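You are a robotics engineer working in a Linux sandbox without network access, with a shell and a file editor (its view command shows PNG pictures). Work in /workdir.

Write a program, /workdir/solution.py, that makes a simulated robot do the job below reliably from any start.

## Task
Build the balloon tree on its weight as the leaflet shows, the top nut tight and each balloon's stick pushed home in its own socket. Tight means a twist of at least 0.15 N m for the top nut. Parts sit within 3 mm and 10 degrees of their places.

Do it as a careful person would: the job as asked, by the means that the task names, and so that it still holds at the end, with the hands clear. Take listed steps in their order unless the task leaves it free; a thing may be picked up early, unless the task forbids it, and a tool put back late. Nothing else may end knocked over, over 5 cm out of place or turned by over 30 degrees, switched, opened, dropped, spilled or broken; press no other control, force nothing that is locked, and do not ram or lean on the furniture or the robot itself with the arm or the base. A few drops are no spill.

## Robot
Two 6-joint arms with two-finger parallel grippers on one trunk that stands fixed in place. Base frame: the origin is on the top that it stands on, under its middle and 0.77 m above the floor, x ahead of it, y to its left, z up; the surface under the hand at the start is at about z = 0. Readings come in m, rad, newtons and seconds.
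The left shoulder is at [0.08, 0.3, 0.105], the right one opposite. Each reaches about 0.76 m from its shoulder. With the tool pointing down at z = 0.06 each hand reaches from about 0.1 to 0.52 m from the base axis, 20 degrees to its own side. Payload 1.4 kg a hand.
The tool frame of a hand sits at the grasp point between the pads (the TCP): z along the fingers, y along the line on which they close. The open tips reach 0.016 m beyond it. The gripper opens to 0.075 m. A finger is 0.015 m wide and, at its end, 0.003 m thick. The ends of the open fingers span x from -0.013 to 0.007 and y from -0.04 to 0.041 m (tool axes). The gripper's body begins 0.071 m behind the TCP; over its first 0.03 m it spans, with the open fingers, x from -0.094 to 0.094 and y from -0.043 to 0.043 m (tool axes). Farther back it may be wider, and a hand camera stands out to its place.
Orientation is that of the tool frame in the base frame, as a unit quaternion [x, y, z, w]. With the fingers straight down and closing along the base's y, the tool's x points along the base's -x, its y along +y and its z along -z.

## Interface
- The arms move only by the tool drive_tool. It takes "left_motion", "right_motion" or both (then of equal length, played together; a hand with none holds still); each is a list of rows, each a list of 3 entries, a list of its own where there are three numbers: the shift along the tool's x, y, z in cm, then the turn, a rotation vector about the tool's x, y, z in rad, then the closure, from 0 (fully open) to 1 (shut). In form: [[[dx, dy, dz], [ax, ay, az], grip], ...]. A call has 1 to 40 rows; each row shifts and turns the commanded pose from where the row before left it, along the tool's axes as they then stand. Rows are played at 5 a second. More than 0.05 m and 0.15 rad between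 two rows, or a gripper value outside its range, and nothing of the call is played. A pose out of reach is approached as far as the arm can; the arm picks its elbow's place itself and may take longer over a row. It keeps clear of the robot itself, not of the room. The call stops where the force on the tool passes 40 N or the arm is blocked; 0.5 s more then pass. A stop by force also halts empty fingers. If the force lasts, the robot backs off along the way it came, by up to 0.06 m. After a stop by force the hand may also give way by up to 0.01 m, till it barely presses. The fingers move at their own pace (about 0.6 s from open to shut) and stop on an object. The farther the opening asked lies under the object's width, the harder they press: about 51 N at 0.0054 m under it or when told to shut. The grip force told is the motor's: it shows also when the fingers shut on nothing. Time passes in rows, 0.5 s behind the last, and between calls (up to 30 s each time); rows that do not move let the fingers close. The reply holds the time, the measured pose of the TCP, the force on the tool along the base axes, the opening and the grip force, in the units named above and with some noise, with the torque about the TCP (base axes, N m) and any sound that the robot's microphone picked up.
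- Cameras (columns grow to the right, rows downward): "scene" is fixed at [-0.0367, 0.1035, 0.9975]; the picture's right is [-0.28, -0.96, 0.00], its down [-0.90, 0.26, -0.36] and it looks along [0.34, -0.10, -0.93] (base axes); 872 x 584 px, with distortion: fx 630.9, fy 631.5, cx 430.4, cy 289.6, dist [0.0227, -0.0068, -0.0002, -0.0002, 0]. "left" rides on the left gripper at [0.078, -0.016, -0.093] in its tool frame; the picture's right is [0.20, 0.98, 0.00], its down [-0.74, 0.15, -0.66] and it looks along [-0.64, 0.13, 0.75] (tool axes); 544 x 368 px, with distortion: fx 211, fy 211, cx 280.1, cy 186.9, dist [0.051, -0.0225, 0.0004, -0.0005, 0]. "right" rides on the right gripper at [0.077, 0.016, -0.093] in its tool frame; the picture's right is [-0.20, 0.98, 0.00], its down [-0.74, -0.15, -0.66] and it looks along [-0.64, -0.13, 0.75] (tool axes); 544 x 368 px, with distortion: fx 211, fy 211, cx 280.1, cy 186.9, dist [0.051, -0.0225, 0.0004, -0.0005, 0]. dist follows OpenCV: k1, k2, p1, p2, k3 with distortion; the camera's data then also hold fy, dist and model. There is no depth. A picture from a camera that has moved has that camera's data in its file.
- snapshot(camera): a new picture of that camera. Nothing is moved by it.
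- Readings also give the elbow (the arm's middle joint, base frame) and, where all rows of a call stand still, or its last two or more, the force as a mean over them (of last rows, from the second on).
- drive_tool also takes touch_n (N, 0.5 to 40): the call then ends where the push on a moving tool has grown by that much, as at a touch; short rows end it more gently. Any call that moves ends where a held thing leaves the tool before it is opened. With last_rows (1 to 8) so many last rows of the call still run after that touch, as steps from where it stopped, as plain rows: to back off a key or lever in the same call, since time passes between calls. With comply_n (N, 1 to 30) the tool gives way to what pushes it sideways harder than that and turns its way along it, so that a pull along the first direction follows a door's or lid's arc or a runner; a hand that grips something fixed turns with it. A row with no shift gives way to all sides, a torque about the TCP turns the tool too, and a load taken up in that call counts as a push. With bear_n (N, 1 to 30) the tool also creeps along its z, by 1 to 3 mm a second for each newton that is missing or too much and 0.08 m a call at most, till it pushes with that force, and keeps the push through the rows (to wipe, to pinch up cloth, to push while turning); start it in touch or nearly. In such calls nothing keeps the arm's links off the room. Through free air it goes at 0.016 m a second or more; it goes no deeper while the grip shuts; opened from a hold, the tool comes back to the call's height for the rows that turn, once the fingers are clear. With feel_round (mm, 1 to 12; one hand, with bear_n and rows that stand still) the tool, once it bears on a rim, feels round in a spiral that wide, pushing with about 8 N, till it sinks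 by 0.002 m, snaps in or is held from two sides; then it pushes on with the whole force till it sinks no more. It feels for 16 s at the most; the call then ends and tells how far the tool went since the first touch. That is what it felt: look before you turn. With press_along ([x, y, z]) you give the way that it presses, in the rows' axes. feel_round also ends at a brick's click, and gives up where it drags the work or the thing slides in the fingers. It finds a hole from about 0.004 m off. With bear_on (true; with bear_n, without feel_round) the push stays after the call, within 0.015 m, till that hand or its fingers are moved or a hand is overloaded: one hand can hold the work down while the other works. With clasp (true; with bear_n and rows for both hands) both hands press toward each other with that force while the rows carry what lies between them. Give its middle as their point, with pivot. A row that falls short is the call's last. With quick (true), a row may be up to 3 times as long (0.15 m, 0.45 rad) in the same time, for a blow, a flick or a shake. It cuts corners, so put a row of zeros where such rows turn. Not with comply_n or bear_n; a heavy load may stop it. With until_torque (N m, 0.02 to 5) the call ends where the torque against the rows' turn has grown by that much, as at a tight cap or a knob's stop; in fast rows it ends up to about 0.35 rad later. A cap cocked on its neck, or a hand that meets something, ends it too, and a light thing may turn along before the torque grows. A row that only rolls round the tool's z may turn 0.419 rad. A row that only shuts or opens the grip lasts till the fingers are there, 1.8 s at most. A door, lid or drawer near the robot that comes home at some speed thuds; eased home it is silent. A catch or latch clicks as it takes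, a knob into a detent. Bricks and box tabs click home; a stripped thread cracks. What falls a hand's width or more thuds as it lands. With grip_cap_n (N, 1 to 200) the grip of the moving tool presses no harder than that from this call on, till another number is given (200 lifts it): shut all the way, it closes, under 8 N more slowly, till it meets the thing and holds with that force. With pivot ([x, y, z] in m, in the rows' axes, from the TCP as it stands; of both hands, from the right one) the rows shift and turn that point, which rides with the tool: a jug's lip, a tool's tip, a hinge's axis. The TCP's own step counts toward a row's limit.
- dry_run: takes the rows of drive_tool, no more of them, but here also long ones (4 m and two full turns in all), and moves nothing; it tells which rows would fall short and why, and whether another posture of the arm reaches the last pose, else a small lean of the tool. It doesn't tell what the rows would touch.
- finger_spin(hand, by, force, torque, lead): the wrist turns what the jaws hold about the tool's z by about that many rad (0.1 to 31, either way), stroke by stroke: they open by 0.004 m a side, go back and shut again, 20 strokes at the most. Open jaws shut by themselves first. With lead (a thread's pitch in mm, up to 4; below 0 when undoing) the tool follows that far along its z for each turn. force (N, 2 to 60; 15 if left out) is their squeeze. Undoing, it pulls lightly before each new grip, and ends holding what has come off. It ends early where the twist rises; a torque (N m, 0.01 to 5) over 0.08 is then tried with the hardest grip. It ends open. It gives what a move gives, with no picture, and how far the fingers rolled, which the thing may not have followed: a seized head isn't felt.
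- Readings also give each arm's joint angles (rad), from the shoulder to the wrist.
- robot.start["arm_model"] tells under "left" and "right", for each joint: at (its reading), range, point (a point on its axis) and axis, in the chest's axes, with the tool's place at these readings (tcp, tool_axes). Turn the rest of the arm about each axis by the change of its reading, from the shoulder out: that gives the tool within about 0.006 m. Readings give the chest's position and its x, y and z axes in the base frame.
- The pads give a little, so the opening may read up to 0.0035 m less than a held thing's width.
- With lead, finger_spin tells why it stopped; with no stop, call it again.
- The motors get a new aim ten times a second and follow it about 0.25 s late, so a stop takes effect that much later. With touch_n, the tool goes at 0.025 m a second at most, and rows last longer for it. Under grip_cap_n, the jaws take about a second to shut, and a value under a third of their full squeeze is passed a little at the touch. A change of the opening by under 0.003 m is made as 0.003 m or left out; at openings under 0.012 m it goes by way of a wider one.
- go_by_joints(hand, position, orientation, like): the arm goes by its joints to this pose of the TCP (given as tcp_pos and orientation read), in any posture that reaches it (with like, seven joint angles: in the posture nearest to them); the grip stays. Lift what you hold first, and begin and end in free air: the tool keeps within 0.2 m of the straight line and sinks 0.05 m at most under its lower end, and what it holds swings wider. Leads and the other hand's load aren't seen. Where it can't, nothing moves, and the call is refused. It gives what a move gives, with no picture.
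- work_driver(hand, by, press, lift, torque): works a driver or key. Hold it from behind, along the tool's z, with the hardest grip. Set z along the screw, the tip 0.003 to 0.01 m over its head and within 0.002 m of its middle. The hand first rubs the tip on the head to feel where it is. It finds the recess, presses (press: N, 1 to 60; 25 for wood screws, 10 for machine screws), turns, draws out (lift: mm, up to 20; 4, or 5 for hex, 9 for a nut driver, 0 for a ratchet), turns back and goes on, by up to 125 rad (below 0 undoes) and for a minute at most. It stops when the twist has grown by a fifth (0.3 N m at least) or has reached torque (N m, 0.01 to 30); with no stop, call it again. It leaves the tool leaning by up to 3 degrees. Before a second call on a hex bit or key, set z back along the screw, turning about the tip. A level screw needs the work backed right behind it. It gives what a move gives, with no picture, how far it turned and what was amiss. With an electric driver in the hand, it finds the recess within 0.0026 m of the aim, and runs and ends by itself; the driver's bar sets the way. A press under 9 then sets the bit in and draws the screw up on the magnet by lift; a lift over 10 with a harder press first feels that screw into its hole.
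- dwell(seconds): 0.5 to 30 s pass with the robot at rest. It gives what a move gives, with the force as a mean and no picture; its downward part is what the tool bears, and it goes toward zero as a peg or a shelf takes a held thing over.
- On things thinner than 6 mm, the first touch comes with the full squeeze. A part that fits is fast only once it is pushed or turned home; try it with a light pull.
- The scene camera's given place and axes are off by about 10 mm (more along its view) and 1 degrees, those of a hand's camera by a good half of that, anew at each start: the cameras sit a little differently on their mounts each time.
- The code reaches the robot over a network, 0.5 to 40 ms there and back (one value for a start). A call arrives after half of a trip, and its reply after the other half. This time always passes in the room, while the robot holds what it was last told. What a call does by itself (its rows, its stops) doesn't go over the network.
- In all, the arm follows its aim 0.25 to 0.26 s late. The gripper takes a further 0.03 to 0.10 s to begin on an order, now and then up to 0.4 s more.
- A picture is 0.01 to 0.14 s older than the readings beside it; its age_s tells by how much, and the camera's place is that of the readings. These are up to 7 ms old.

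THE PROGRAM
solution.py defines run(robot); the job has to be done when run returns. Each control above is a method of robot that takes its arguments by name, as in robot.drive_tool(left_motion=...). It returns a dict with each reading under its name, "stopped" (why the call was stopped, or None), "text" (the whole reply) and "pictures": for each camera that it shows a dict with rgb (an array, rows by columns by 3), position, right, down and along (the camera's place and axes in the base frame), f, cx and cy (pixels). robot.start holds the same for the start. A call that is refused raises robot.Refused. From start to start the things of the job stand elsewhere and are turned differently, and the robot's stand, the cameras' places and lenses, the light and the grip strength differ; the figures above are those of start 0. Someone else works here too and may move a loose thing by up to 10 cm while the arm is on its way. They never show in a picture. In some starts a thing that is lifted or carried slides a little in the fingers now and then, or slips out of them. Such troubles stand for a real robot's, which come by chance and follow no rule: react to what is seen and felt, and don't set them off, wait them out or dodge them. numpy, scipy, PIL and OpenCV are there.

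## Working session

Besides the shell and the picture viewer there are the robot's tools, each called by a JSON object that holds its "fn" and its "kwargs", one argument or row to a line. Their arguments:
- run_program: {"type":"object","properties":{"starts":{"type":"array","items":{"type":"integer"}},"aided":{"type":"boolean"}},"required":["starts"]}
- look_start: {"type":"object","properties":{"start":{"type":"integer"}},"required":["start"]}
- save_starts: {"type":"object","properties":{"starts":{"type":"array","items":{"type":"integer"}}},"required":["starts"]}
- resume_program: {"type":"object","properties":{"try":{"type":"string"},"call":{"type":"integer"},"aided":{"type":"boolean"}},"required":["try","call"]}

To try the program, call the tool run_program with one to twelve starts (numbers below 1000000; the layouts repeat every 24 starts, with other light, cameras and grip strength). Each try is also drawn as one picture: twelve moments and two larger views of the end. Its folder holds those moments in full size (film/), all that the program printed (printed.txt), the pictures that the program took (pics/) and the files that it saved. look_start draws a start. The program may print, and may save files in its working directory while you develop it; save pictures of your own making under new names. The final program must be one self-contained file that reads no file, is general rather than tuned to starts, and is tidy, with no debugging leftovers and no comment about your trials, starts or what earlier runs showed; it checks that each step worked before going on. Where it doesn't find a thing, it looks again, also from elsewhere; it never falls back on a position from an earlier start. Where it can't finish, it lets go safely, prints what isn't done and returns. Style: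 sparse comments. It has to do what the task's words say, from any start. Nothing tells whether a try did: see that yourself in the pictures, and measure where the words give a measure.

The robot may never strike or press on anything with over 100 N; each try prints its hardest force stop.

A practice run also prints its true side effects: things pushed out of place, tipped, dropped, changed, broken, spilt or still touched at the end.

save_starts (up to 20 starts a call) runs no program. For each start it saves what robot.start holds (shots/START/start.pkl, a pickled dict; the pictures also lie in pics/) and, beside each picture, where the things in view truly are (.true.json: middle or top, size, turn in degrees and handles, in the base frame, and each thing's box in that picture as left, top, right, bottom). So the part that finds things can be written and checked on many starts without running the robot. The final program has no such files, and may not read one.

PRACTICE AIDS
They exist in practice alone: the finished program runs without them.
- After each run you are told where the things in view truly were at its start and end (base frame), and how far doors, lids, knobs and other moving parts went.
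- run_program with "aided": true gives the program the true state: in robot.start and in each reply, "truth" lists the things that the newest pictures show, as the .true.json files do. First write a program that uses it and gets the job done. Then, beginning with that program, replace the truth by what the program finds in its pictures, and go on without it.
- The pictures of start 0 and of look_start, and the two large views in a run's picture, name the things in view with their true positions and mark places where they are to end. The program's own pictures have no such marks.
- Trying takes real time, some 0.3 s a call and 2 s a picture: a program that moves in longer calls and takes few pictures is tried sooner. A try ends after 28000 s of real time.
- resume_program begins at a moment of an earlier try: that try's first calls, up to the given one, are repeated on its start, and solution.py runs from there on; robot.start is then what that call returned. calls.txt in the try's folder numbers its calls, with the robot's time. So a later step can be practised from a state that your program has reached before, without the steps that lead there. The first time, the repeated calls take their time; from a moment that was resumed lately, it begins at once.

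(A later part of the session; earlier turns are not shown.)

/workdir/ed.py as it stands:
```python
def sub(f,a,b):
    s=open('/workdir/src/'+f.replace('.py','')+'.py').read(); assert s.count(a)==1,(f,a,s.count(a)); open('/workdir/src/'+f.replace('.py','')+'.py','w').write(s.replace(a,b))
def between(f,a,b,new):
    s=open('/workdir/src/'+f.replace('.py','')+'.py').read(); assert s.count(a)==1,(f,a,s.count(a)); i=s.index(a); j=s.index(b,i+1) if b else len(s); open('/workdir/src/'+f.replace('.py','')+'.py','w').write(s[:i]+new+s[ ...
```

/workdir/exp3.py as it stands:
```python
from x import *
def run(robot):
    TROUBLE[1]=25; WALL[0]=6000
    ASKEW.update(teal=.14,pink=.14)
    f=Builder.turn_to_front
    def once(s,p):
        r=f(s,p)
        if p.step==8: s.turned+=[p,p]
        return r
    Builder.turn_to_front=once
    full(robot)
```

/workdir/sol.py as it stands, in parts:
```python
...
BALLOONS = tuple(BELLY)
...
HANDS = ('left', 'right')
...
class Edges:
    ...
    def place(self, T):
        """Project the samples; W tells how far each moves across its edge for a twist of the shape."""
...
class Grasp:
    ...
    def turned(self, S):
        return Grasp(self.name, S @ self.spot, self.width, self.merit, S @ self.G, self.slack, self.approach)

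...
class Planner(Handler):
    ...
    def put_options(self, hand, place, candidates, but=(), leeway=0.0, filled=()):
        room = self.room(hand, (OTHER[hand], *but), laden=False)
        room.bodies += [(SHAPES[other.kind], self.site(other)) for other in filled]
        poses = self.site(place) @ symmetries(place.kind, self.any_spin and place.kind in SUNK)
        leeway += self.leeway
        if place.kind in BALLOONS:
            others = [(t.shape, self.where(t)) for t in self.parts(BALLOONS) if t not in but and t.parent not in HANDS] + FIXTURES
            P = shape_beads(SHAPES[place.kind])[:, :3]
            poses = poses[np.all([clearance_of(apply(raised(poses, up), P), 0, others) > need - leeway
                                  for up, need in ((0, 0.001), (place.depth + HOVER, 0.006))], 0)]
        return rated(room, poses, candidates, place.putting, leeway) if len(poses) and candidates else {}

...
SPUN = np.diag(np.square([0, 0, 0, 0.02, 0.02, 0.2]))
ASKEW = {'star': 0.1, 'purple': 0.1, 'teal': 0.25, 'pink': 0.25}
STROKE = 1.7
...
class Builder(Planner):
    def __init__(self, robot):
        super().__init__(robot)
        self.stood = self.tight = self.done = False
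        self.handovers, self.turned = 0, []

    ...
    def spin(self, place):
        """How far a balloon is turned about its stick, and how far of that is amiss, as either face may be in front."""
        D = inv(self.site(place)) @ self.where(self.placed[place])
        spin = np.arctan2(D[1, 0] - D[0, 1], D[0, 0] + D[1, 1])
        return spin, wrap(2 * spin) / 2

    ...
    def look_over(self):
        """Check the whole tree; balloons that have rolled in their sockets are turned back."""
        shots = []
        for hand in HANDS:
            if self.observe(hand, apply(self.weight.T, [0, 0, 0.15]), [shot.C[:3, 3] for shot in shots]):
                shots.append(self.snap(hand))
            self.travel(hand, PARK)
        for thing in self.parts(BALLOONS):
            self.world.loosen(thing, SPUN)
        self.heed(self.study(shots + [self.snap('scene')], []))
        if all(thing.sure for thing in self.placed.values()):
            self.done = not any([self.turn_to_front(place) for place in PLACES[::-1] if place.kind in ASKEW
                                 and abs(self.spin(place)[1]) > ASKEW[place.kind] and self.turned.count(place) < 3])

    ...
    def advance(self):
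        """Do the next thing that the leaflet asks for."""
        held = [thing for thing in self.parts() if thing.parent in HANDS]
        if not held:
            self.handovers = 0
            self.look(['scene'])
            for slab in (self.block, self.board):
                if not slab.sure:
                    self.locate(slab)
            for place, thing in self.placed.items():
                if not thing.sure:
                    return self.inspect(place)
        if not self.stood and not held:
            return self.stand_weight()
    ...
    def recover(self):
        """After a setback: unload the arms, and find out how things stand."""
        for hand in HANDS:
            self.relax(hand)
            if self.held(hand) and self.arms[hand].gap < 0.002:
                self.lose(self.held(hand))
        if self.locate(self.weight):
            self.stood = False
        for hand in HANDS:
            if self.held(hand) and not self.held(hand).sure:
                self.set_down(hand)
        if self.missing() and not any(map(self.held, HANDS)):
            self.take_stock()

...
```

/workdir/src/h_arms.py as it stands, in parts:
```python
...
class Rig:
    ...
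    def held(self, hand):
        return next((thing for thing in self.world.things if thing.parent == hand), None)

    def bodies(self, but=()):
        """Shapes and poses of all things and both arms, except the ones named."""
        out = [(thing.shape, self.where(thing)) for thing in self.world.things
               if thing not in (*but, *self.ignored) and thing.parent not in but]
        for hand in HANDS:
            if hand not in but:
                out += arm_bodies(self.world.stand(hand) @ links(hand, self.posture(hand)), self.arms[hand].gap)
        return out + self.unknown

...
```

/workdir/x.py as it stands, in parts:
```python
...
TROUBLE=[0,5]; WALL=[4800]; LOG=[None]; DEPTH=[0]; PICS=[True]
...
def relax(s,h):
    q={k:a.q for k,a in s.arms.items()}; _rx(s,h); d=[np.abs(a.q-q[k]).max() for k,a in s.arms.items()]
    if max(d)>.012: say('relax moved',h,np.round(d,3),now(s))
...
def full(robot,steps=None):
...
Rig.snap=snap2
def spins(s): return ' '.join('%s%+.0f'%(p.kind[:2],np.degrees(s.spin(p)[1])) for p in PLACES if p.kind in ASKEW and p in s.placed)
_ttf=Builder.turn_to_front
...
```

```bash
cd /workdir && grep -B52 -A30 "!! the right teal" runs/049_start225/log.txt | cut -c1-260 | grep -v "^ *look.*l+l"
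```

```text
hand_over left body/a96/z103 [319 135 180] #828 t1320
  look #830 l: teal 63/0.55
  load teal moved [ 0.  -0.  -0.1 -0.   0.1  0.1] gap4.8 F[6 4 2]
  backed off right [-24. -11.  30.] #832 t1328
  look #836 l+r: teal 164/0.61
  look #836 l+r: teal 168/0.62
  look #836 l+r: teal 165/0.62
  load teal moved [ 0.  -0.1 -0.4  1.  -0.9  0.2] gap4.8 F[4 3 2]
    look #838 l+r: teal 166/0.61
    look #841 l+r: teal 160/0.62
  grip right teal body/a96/z103 [0 0 0] (left right) -> gap30.7 F[ 0 -1  0] #845 t1346 
  look #850 l+r: teal 205/0.69
  look #850 l+r: teal 208/0.69
  look #850 l+r: teal 205/0.68
  load teal moved [-0.2 -0.4 -0.1  0.2 -0.  -1.1] gap30.7 F[ 0 -2 -1]
== ck #851 t1353 cpu 173 wall 1472
choose (<right teal balloon> <left teal balloon> <left pink heart>) (teal) ((False 0 14) (False 0.001 40)) -> (<right teal balloon> teal right held/a-96/z0 None None) #851 t1353 
put right <right teal balloon> #851 t1353
  load teal moved [ 0.1  0.1 -0.5 -0.7  1.1  0.6] gap30.7 F[-1 -4  1]
    look #867 l+r: teal 201/0.39 weight 176/0.54
  line_up right <right teal balloon> [0 0 0] (left right) -> rel[-0.4  0.3 21.7  0.5  0.1  0.2] gap30.7 F[-1 -4 -3] #867 t1390 
    feel_in False -0.4,0.3,3.7 0.0,-0.5,0.7 -0.7,-1.5,0.5 -0.5,-0.5,0.8 -1.4,-0.0,0.4 -1.7,-1.0,0.7 -1.4,-0.5,1.0 0.8,-0.5,0.8 1.1,-0.6,0.0 1.1,-0.1,0.1 -0.8,-0.1,0.3 -0.7,-0.4,0.3 -0.7,-0.7,0.2 -0.6,-0.3,0.5 -0.5,0.9,0.9 -0.3,0.8,0.3 -0.3,0.3,0.2 -0.2,-0.7,0.
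  slide_home right <right teal balloon> [0 0 0] (left right) -> False rel[-1.8  0.2 18.7 -1.8  0.5 -0.7] gap30.7 F[2 8 1] #889 t1407 
  load teal moved [ 0.6  0.1 -0.3 -0.3  0.7  0.7] gap30.7 F[-3 -9 -3]
    look #903 l+r: teal 190/0.46 weight 131/0.51
  line_up right <right teal balloon> [0 0 0] (left right) -> rel[-0.1  0.1 21.1 -1.8 -0.   0.3] gap30.7 F[2 9 3] #903 t1427 
    feel_in True -0.1,0.1,3.1 -0.1,-1.6,1.2 0.5,0.2,0.5 -0.4,1.2,-1.5 -0.8,1.0,-3.2 -0.8,0.9,-7.0 gap30.7 F[2 5 2] #908 t1432
    sink right <right teal balloon> [0 0 0] 0 1 -> True rel[-2.5 -2.4 -2.3  0.2 -0.2 -0.3] gap30.7 F[ 3 10  2] #909 t1434 
    look #913 l+r: teal 168/0.47 weight 169/0.49
    look #913 l+r: teal 179/0.48 weight 169/0.49
    look #913 l+r: teal 173/0.44 weight 170/0.49
    load teal moved [ 0.5 -0.   0.3  0.4 -0.2  0.2] gap30.7 F[-1 -5 -2]
  slide_home right <right teal balloon> [0 0 0] (left right) -> False rel[ -0.8  -3.7 -10.    0.   -1.4  -0.1] gap30.7 F[-1 -5 -2] #913 t1435 
  load teal moved [ 0.5 -0.1 -0.3  0.2 -0.9 -0.2] gap30.7 F[-2 -3  0]
    look #930 l+r: teal 141/0.40 weight 72/0.30
  line_up right <right teal balloon> [0 0 0] (left right) -> rel[ 0.5  0.1 21.4 -1.1 -0.2  0.6] gap30.7 F[2 8 2] #930 t1470 
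    feel_in True 0.5,0.1,3.4 0.4,1.1,-0.2 -0.1,-0.2,-3.3 -0.3,-1.0,-3.9 -0.6,0.6,-4.8 -0.4,-0.3,-7.9 gap30.7 F[2 3 2] #935 t1475
    sink right <right teal balloon> [0 0 0] 0 1 -> True rel[-2.3 -0.8 -2.6  0.3 -0.3 -0.3] gap30.7 F[ 3 10  2] #936 t1477 
    look #940 l+r: teal 102/0.41 weight 117/0.34
    look #940 l+r: teal 96/0.44 weight 117/0.34
    look #940 l+r: teal 93/0.43 weight 117/0.34
    load teal moved [-0.2  0.1 -0.3 -0.3 -1.   0. ] gap30.7 F[ 0 -1  0]
  slide_home right <right teal balloon> [0 0 0] (left right) -> False rel[ -2.    2.8 -13.4   1.8  -0.8  -0.3] gap30.7 F[ 0 -1  0] #940 t1478 
  !! the right teal balloon does not go in (in put) #941 t1483
== ck (trouble) #941 t1483
recover  #941 t1483
  locate weight -> False [276 -46   0] #946 t1485 
  set_down right #946 t1485
== ck #952 t1501 cpu 195 wall 1643
examine teal #953 t1501
  look #958 r+r: weight 12/0.22
  gather (. . .) {'teal': 1} False -> teal[ 417 -434    3]/t82/1.29 missing {} #959 t1516 
  look #959 r+r: teal 212/0.58 weight 11/0.22
== ck #960 t1518 cpu 197 wall 1658
choose (<right teal balloon> <left teal balloon> <left pink heart>) (pink teal teal) ((False 0 14) (False 0.001 40)) -> (<right teal balloon> teal right stick/a-84/z41 [ 417 -434    3] (body/a72/z103 [361 258 194])) #961 t1518 
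take right teal stick/a-84/z41 [ 417 -434    3] 200 #961 t1518
    look #964 r: teal 99/0.62
    look #966 r: teal 106/0.66
  grip right teal stick/a-84/z41 [0 0 0] (right) 200 -> gap4.8 F[ 8 -3  0] #969 t1529 
look #972 r: teal 72/0.61
load teal moved [-0.4 -0.2 -1.   0.1  0.4  1. ] gap4.8 F[-1  0 -4]
fetched block 0/0.00 board 75/0.52
== ck #973 t1533 cpu 199 wall 1672
choose (<right teal balloon> <left teal balloon> <left pink heart>) (teal) ((False 0 14) (False 0.001 40)) -> (<right teal balloon> teal right held/a3/z0 None (body/a72/z103 [359 255 193])) #973 t1533 
hand_over right body/a72/z103 [359 255 193] #973 t1533
  look #976 r: teal 71/0.49
  load teal moved [-0.6 -0.1 -0.4 -1.2 -4.5  0.3] gap4.4 F[0 0 2]
  look #980 l+r: teal 160/0.47 weight 58/0.50
  look #980 l+r: teal 173/0.56 weight 57/0.50
  look #980 l+r: teal 172/0.56 weight 57/0.50
  load teal moved [  0.2  -2.    1.  -14.8   4.4   0.9] gap4.4 F[-2  1  3]
    look #982 l+r: teal 173/0.56 weight 58/0.49
    look #985 l+r: teal 140/0.58 weight 16/0.35
  grip left teal body/a72/z103 [0 0 0] (left right) -> gap30.7 F[-1  0  2] #989 t1562 
```

```bash
cd /workdir && export OMP_NUM_THREADS=1 OPENBLAS_NUM_THREADS=1 && ls runs/049_start225/look_* | sed 's/.*look_//' | sort -n | awk -F. '{n=$1+0; if (n>855 && n<945) printf "%s ", $1}'; cat vw.py
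```

```text
857l 859l 860r 866l 867r 892l 894l 896l 897r 902l 903r 912l 913r 916l 919l 921l 922r 929l 930r 939l 940r import sys,cv2; from mont import mont
run=sys.argv[1]; ims=[cv2.imread('runs/%s/look_%s.jpg'%(run,k)) for k in sys.argv[2:]]
n=len(ims); s=.72 if n<=4 else .48
mont([cv2.resize(i,None,fx=s,fy=s,interpolation=cv2.INTER_AREA) for i in ims],2 if n<=4 else 3,'v/a.png')
```

```bash
cd /workdir && python vw.py 049_start225 866l 902l 912l 929l 939l 913r
```

```text
(no output)
```

View /workdir/v/a.png

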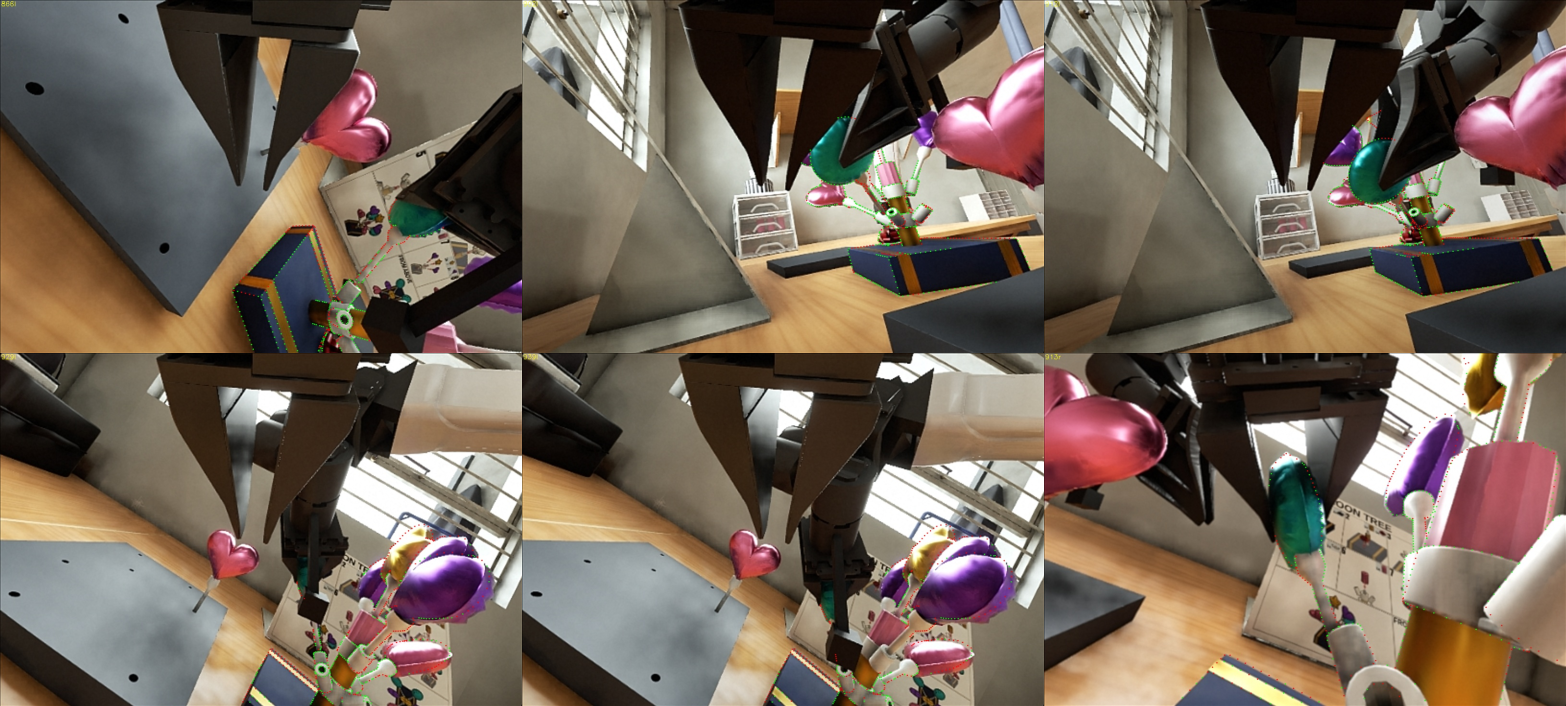

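```bash
cd /workdir && python vw.py 049_start225 867r 903r 913r 940r
```

```text
(no output)
```

View /workdir/v/a.png

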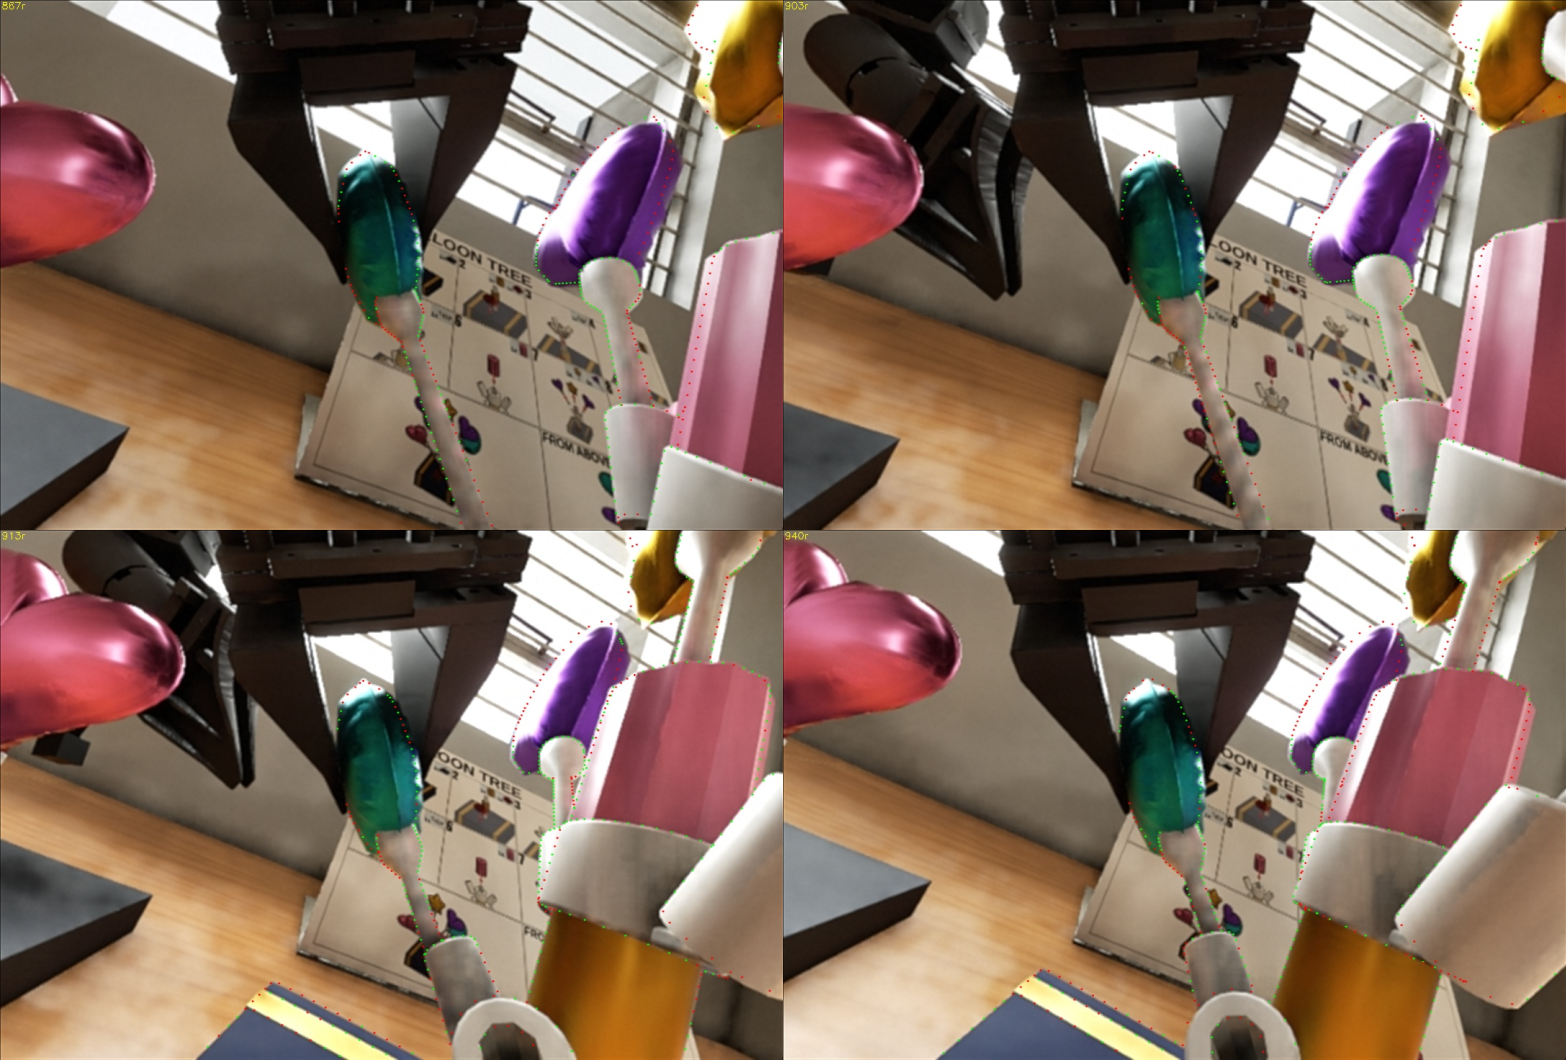

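```bash
cd /workdir && export OMP_NUM_THREADS=1 OPENBLAS_NUM_THREADS=1 && python - <<'E'
from ed import *
sub('m_build',"ASKEW = {'star': 0.1, 'purple': 0.1, 'teal': 0.25, 'pink': 0.25}","ASKEW = 0.5")
sub('m_build','''if place.kind in ASKEW
                                 and abs(self.spin(place)[1]) > ASKEW[place.kind] and self.turned.count(place) < 3])''','''if place.kind in BALLOONS
                                 and abs(self.spin(place)[1]) > ASKEW and place not in self.turned])''')
sub('m_build','"""Check the whole tree; balloons that have rolled in their sockets are turned back."""','"""Check the whole tree; balloons that face well aside are turned in their sockets."""')
sub('m_build',"self.handovers, self.turned = 0, []","self.handovers, self.mishaps, self.turned = 0, 0, []")
sub('m_build',"            self.handovers = 0\n","            self.handovers = self.mishaps = 0\n")
sub('m_build','''        for hand in HANDS:
            self.relax(hand)
''','''        self.mishaps += 1
        for hand in HANDS:
            self.relax(hand)
''')
sub('m_build',"if self.held(hand) and not self.held(hand).sure:","if self.held(hand) and (self.mishaps > 3 or not self.held(hand).sure):")
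s=open('x.py').read().replace("if p.kind in ASKEW and p in s.placed","if p.kind in BALLOONS and p in s.placed"); open('x.py','w').write(s)
open('exp3.py','w').write('''from x import *
def run(robot):
    TROUBLE[1]=25; WALL[0]=6000
    full(robot)
''')
E
python -c "import x" && cat simall.sh && cat src/h_arms.py
```

```text
#!/bin/bash
# simall.sh SEED layouts...
export OMP_NUM_THREADS=1 OPENBLAS_NUM_THREADS=1
S=$1; shift; python -c "import dev"
printf "%s\n" "$@" | xargs -P2 -I{} python sim.py $S {} 2>&1 | sed 's/ sl[LR]//g; s/ the / /g' | cut -c1-${W:-210}


# ---------------------------------------------------------------- moving the arms

HOME = np.array([0, -0.12, 1.42, 1.26, PI / 2, 0])
PARK = np.array([-0.8, -0.37, 1.62, 1.26, PI / 2, 0])
FRICTION = np.array([0.48, 0.54, 0.67, 0.1, 0.112, 0.14])
LOAD_FRICTION = np.array([0.12, 0.133, 0.123, 0.07, 0.2, 0.12])
JERK = np.array([0.004, 0.0025, 0.003, 0.0035, 0.0025, 0.003])
STIFFNESS = np.array([80, 80, 80, 10, 10, 10])
WIDE, NARROW = 0.075, 0.014
OTHER = {'left': 'right', 'right': 'left'}


class Setback(Exception):
    """A step didn't go as planned."""


def lag_of(hand, q, effort=0):
    """How far an aim has to be ahead of each joint to move it."""
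    return (FRICTION + LOAD_FRICTION * np.abs(effort - gravity_torque(hand, q))) / STIFFNESS


class Arm:
    """One arm's readings, and what it was last told."""

    def __init__(self, hand, reading):
        self.hand, self.grip, self.way, self.adrift = hand, 0.0, np.zeros(6), False
        self.q = read_joints(hand, reading)
        self.note(reading)
        self.aim = self.q

    def note(self, reading):
        q = read_joints(self.hand, reading)
        self.way = np.clip(self.way + (q - self.q) / np.maximum(BACKLASH, 0.002), -1, 1)
        self.q, self.gap = q, reading[self.hand + '_finger_gap']
        self.force = np.array(reading.get(self.hand + '_mean force', reading[self.hand + '_ft_force']))

    def stance(self):
        return Stance(self.hand, self.q, self.way, self.gap)


def rows_between(hand, aims, grip):
    T = fk(hand, np.array(aims))
    return [[(100 * d[:3]).tolist(), d[3:].tolist(), float(grip)] for d in map(untwist, inv(T[:-1]) @ T[1:])]


def in_rows(hand, start, aims):
    """The aims, with more put between those that are too far apart for a row."""
    out = [start]
    for aim in aims:
        step = untwist(inv(fk(hand, out[-1])) @ fk(hand, aim))
        n = 1.2 * max(norm(step[:3]) / 0.049, norm(step[3:]) / 0.148)
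        out += list(np.linspace(out[-1], aim, int(n) + 2)[1:]) if n > 1.2 else [aim]
    return out[1:]


def eased(hand, a, b):
    """Joint aims from a to b, one a row, that start and end slowly."""
    T = fk(hand, np.linspace(a, b, 13))
    D = np.array([untwist(step) for step in inv(T[:-1]) @ T[1:]])
    rows = 12 * max(norm(D[:, :3]).max() / 0.046, norm(D[:, 3:]).max() / 0.14, np.abs(b - a).max() / 12 / 0.16)
    n = int(np.ceil(rows)) + 2
    speed = np.minimum(np.minimum(np.arange(n) + 1, n - np.arange(n)), 2.0)
    return list(a + np.cumsum(speed)[:, None] / speed.sum() * (b - a))


class Rig:
    """The robot, with the estimate of where it and the things truly are."""

    def __init__(self, robot):
        self.robot, self.world, self.gains = robot, World(robot.start), {}
        self.arms = {hand: Arm(hand, robot.start) for hand in HANDS}
        self.unknown, self.ignored, self.refuted, self.shunned = [], [], [], {hand: [] for hand in HANDS}

    def call(self, name, **arguments):
        reading = getattr(self.robot, name)(**arguments)
        for arm in self.arms.values():
            before = arm.q
            arm.note(reading)
            self.world.wander(arm.hand, norm(arm.q - before))
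        return reading

    def stances(self):
        return {hand: arm.stance() for hand, arm in self.arms.items()}

    def posture(self, hand):
        return self.world.true_q(hand, self.arms[hand].stance())

    def tool(self, hand):
        return self.world.stand(hand) @ fk(hand, self.posture(hand))

    def where(self, thing):
        if thing.parent is None:
            return thing.T
        return (self.where(thing.parent) if isinstance(thing.parent, Thing) else self.tool(thing.parent)) @ thing.T

    def held(self, hand):
        return next((thing for thing in self.world.things if thing.parent == hand), None)

    def bodies(self, but=()):
        """Shapes and poses of all things and both arms, except the ones named."""
        out = [(thing.shape, self.where(thing)) for thing in self.world.things
               if thing not in (*but, *self.ignored) and thing.parent not in but]
        for hand in HANDS:
            if hand not in but:
                out += arm_bodies(self.world.stand(hand) @ links(hand, self.posture(hand)), self.arms[hand].gap)
        return out + self.unknown

    def room(self, hand, but=(), gap=None, laden=True):
        load = self.held(hand) if laden else None
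        return Room(hand, self.world, self.bodies((hand, *but)), self.arms[hand].gap if gap is None else gap,
                    load and (load.shape, load.T), self.shunned[hand])

    def snap(self, camera):
        shot = Shot(camera, self.robot.snapshot(camera=camera)['pictures'][camera], self.stances())
        shot.gain = self.gains.get(camera, shot.gain)
        self.world.aim(shot)
        shot.blank([], afresh=True)
        return shot

    def play(self, hand, aims, **options):
        """Send the joints these aims, one a row."""
        arm = self.arms[hand]
        aims = in_rows(hand, arm.aim, np.clip(aims, Q_LOW + 0.005, Q_HIGH - 0.005))
        for first in range(0, len(aims), 40):
            part = aims[first:first + 40]
            reading = self.call('drive_tool', **{hand + '_motion': rows_between(hand, [arm.aim] + part, arm.grip)}, **options)
            short = 'out of reach' in reading['text']
            arm.aim = arm.q if reading['stopped'] or short else part[-1]
            if short and not reading['stopped']:
                self.relax(hand)
            if short or reading['stopped']:
                break
        return reading

    def relax(self, hand):
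        """Take the commanded pose back to where the arm stands."""
        arm = self.arms[hand]
        q, T = arm.q, fk(hand, arm.q)
        try:
            self.call('go_by_joints', hand=hand, position=T[:3, 3].tolist(),
                      orientation=Rotation.from_matrix(T[:3, :3]).as_quat().tolist(), like=np.insert(q, 2, 0).tolist())
            arm.aim, arm.adrift = q, False
        except self.robot.Refused:
            arm.adrift = True

    def follow(self, hand, path, force=np.zeros(3), **options):
        """Go through true joint angles, one a row; each aim is ahead by what friction and the tool's force take."""
        arm, path = self.arms[hand], np.array(path)
        way, slack, aims = np.zeros(6), arm.way, []
        for q, step in zip(path, np.diff(path, axis=0, prepend=[self.posture(hand)])):
            way, slack = np.clip(way + step / 0.0015, -1, 1), np.clip(slack + step / 0.001, -1, 1)
            effort = force @ jacobian(hand, q)[:3]
            ahead = lag_of(hand, q, effort) * way + effort * (1 / STIFFNESS + np.r_[0, FLEX])
            aims.append(q - Stance(hand, q, slack, 0).terms @ self.world.error[hand] + ahead)
        reading = self.play(hand, aims, **options)
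        if not reading['stopped']:
            arm.way = np.where(np.ptp(path, axis=0) > 0.02, slack, arm.way)
        return reading

    def make_room(self, hand, tools):
        """Send the other arm away if it is near where this one is going."""
        other, load = OTHER[hand], self.held(hand)
        room = Room(hand, self.world, [], WIDE, load and (load.shape, load.T))
        q = room.solve(np.array(tools))[0]
        alone = room.clearance(q)
        room.bodies += self.bodies((hand, None, *(thing for thing in self.world.things if thing.parent != other)))
        if (room.clearance(q) < np.minimum(alone, 0.045) - 1e-4).any():
            route = self.way_to(other, PARK)
            if not route:
                self.travel(hand, PARK)
            self.travel(other, PARK, route)

    def way_to(self, hand, goal, margins=(0.02, 0.02, 0.012)):
        room, start = self.room(hand), self.posture(hand)
        if room.clearance(goal)[0] < -0.004:
            return None
        return next(filter(None, (room.route(start, goal, margin) for margin in margins)), None)

    def travel(self, hand, goal, route=None):
        """Go to a posture by a free way; the other arm makes room if it has to and is free to."""
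        other = OTHER[hand]
        route = route or self.way_to(hand, goal)
        if not route:
            self.stow(other)
        route = route or self.way_to(hand, goal, (0.02, 0.012, 0.012, 0.008, 0.008, 0.008))
        if not route:
            raise Setback('no free way for the %s arm' % hand)
        if self.arms[hand].adrift:
            self.relax(hand)
        path = [q for a, b in zip(route, route[1:]) for q in eased(hand, a, b) + [b]]
        reading = self.follow(hand, path)
        miss = untwist(inv(fk(hand, goal)) @ fk(hand, self.posture(hand)))
        if reading['stopped'] or norm(miss[:3]) > 0.015 or norm(miss[3:]) > 0.08:
            path = np.array(route[:1] + path)
            reached = np.argmin(norm(path - self.posture(hand)))
            self.relax(hand)
            self.follow(hand, path[reached::-1][:6])
            if self.held(hand) and self.arms[hand].gap < 0.002:
                raise Setback('the %s has slipped out of the fingers' % self.held(hand).kind)
            if 'other arm' in reading['text'] and goal is not PARK:
                self.stow(other)
            raise Setback('the %s arm was held up' % hand)

    def stow(self, hand):
        """Park an empty hand, if there is a way."""
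        route = not self.held(hand) and norm(self.arms[hand].q - PARK) > 0.2 and self.way_to(hand, PARK)
        if route:
            self.travel(hand, PARK, route)

    def glide(self, hand, goal, step=0.008, about=np.eye(4), **options):
        """Take the tool to a pose; the frame that it turns about, given in its own, goes straight."""
        start = self.tool(hand)
        change = untwist(inv(start) @ goal)
        n = int(max(norm(change[:3]) / step, norm(change[3:]) / (8 * step))) + 1
        path, margin = self.room(hand).solve(np.array([blend(start @ about, goal @ about, k / n) for k in range(1, n + 1)]) @ inv(about))
        if margin.min() < -0.05:
            raise Setback('the %s arm cannot reach there' % hand)
        return self.follow(hand, path, **options)

    def servo(self, hand, goal, point=np.zeros(3), axis=EZ, within=0.0006, lever=0.02, tries=5, along=0.35, strain=0.007):
        """Bring a point of the tool to where the goal has it. Joints move in jerks, so only those that help are moved."""
        arm = self.arms[hand]
        weigh = np.zeros((6, 6))
        weigh[:3, :3], weigh[3:, 3:] = np.eye(3) - (1 - along) * np.outer(axis, axis), lever * np.eye(3)
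        choices = np.array(np.unravel_index(np.arange(1, 64), [2] * 6)).T
        for attempt in range(tries + 1):
            if abs(arm.aim - arm.q)[5] > 0.045:
                self.relax(hand)
            T = self.tool(hand)
            miss = weigh @ np.r_[apply(goal, point) - apply(T, point), rlog(goal[:3, :3] @ T[:3, :3].T)]
            if norm(miss) < within or attempt == tries:
                return norm(miss)
            J = jacobian(hand, self.posture(hand))
            J[:3] += np.cross(J[3:].T, T[:3, :3] @ point).T
            jerk = JERK * np.hypot(norm(J[:3].T - 0.65 * np.outer(axis @ J[:3], axis)), lever)
            J = weigh @ J
            steps = [np.linalg.solve((J * used).T @ (J * used) + 1e-5 * np.eye(6), (J * used).T @ miss) for used in choices]
            step = min(steps, key=lambda s: norm(miss - J @ s) ** 2 + np.sum(
                (jerk * (s != 0) * np.where(s * arm.way < 0, 1.4, 1)) ** 2))
            way, lag, full = np.sign(step), arm.aim - arm.q, lag_of(hand, arm.q)
            ahead = way * np.where(way * lag > 0.5 * full, np.minimum(way * lag, full + strain), 0.9 * full)
            self.play(hand, [arm.q + np.where(way, step + BACKLASH * (way - arm.way) + ahead, np.clip(lag, -0.6 * full, 0.6 * full))])

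    def set_gap(self, hand, gap, **options):
        arm = self.arms[hand]
        letting_go, arm.grip = arm.grip == 1 and gap > 0, float(np.clip(1 - gap / WIDE, 0, 1))
        self.play(hand, [arm.aim], **options)
        if letting_go:
            self.relax(hand)
        return arm.gap

    def back_off(self, hand, fingers, distances):
        """Take the hand back or up to where these spheres of it are free."""
        room, T = self.room(hand), self.tool(hand)
        tools = np.array([shifted(backed(T, back), up * EZ) for up in (0, 0.02, 0.05) for back in distances])
        q, margin = room.solve(tools)
        free = clearance_of(apply(tools, fingers[:, :3]), fingers[:, 3], room.bodies) > 0.01
        q = q[(margin > 0.05) & free & (room.clearance(q) > 0.01)]
        route = len(q) and self.way_to(hand, q[0])
        self.travel(hand, q[0] if route else PARK, route)

    def set_free_gap(self, hand, gap):
        """Open or narrow the empty fingers, in a posture where they touch nothing by it."""
        before = self.arms[hand].gap
        if abs(before - gap) < 0.002:
            return
        B = np.vstack([tool_beads(hand, between)[:2 * len(FINGER_BEADS)] for between in np.linspace(before, gap, 8)])
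        if clearance_of(apply(self.tool(hand), B[:, :3]), B[:, 3], self.room(hand).bodies) < 0.005:
            self.back_off(hand, B, (0.02, 0.04, 0.06, 0))
        if self.set_gap(hand, gap) > gap + 0.005:
            self.set_gap(hand, before)
            self.back_off(hand, B, (0.06, 0.04))
            raise Setback('something is between the %s fingers' % hand)
```

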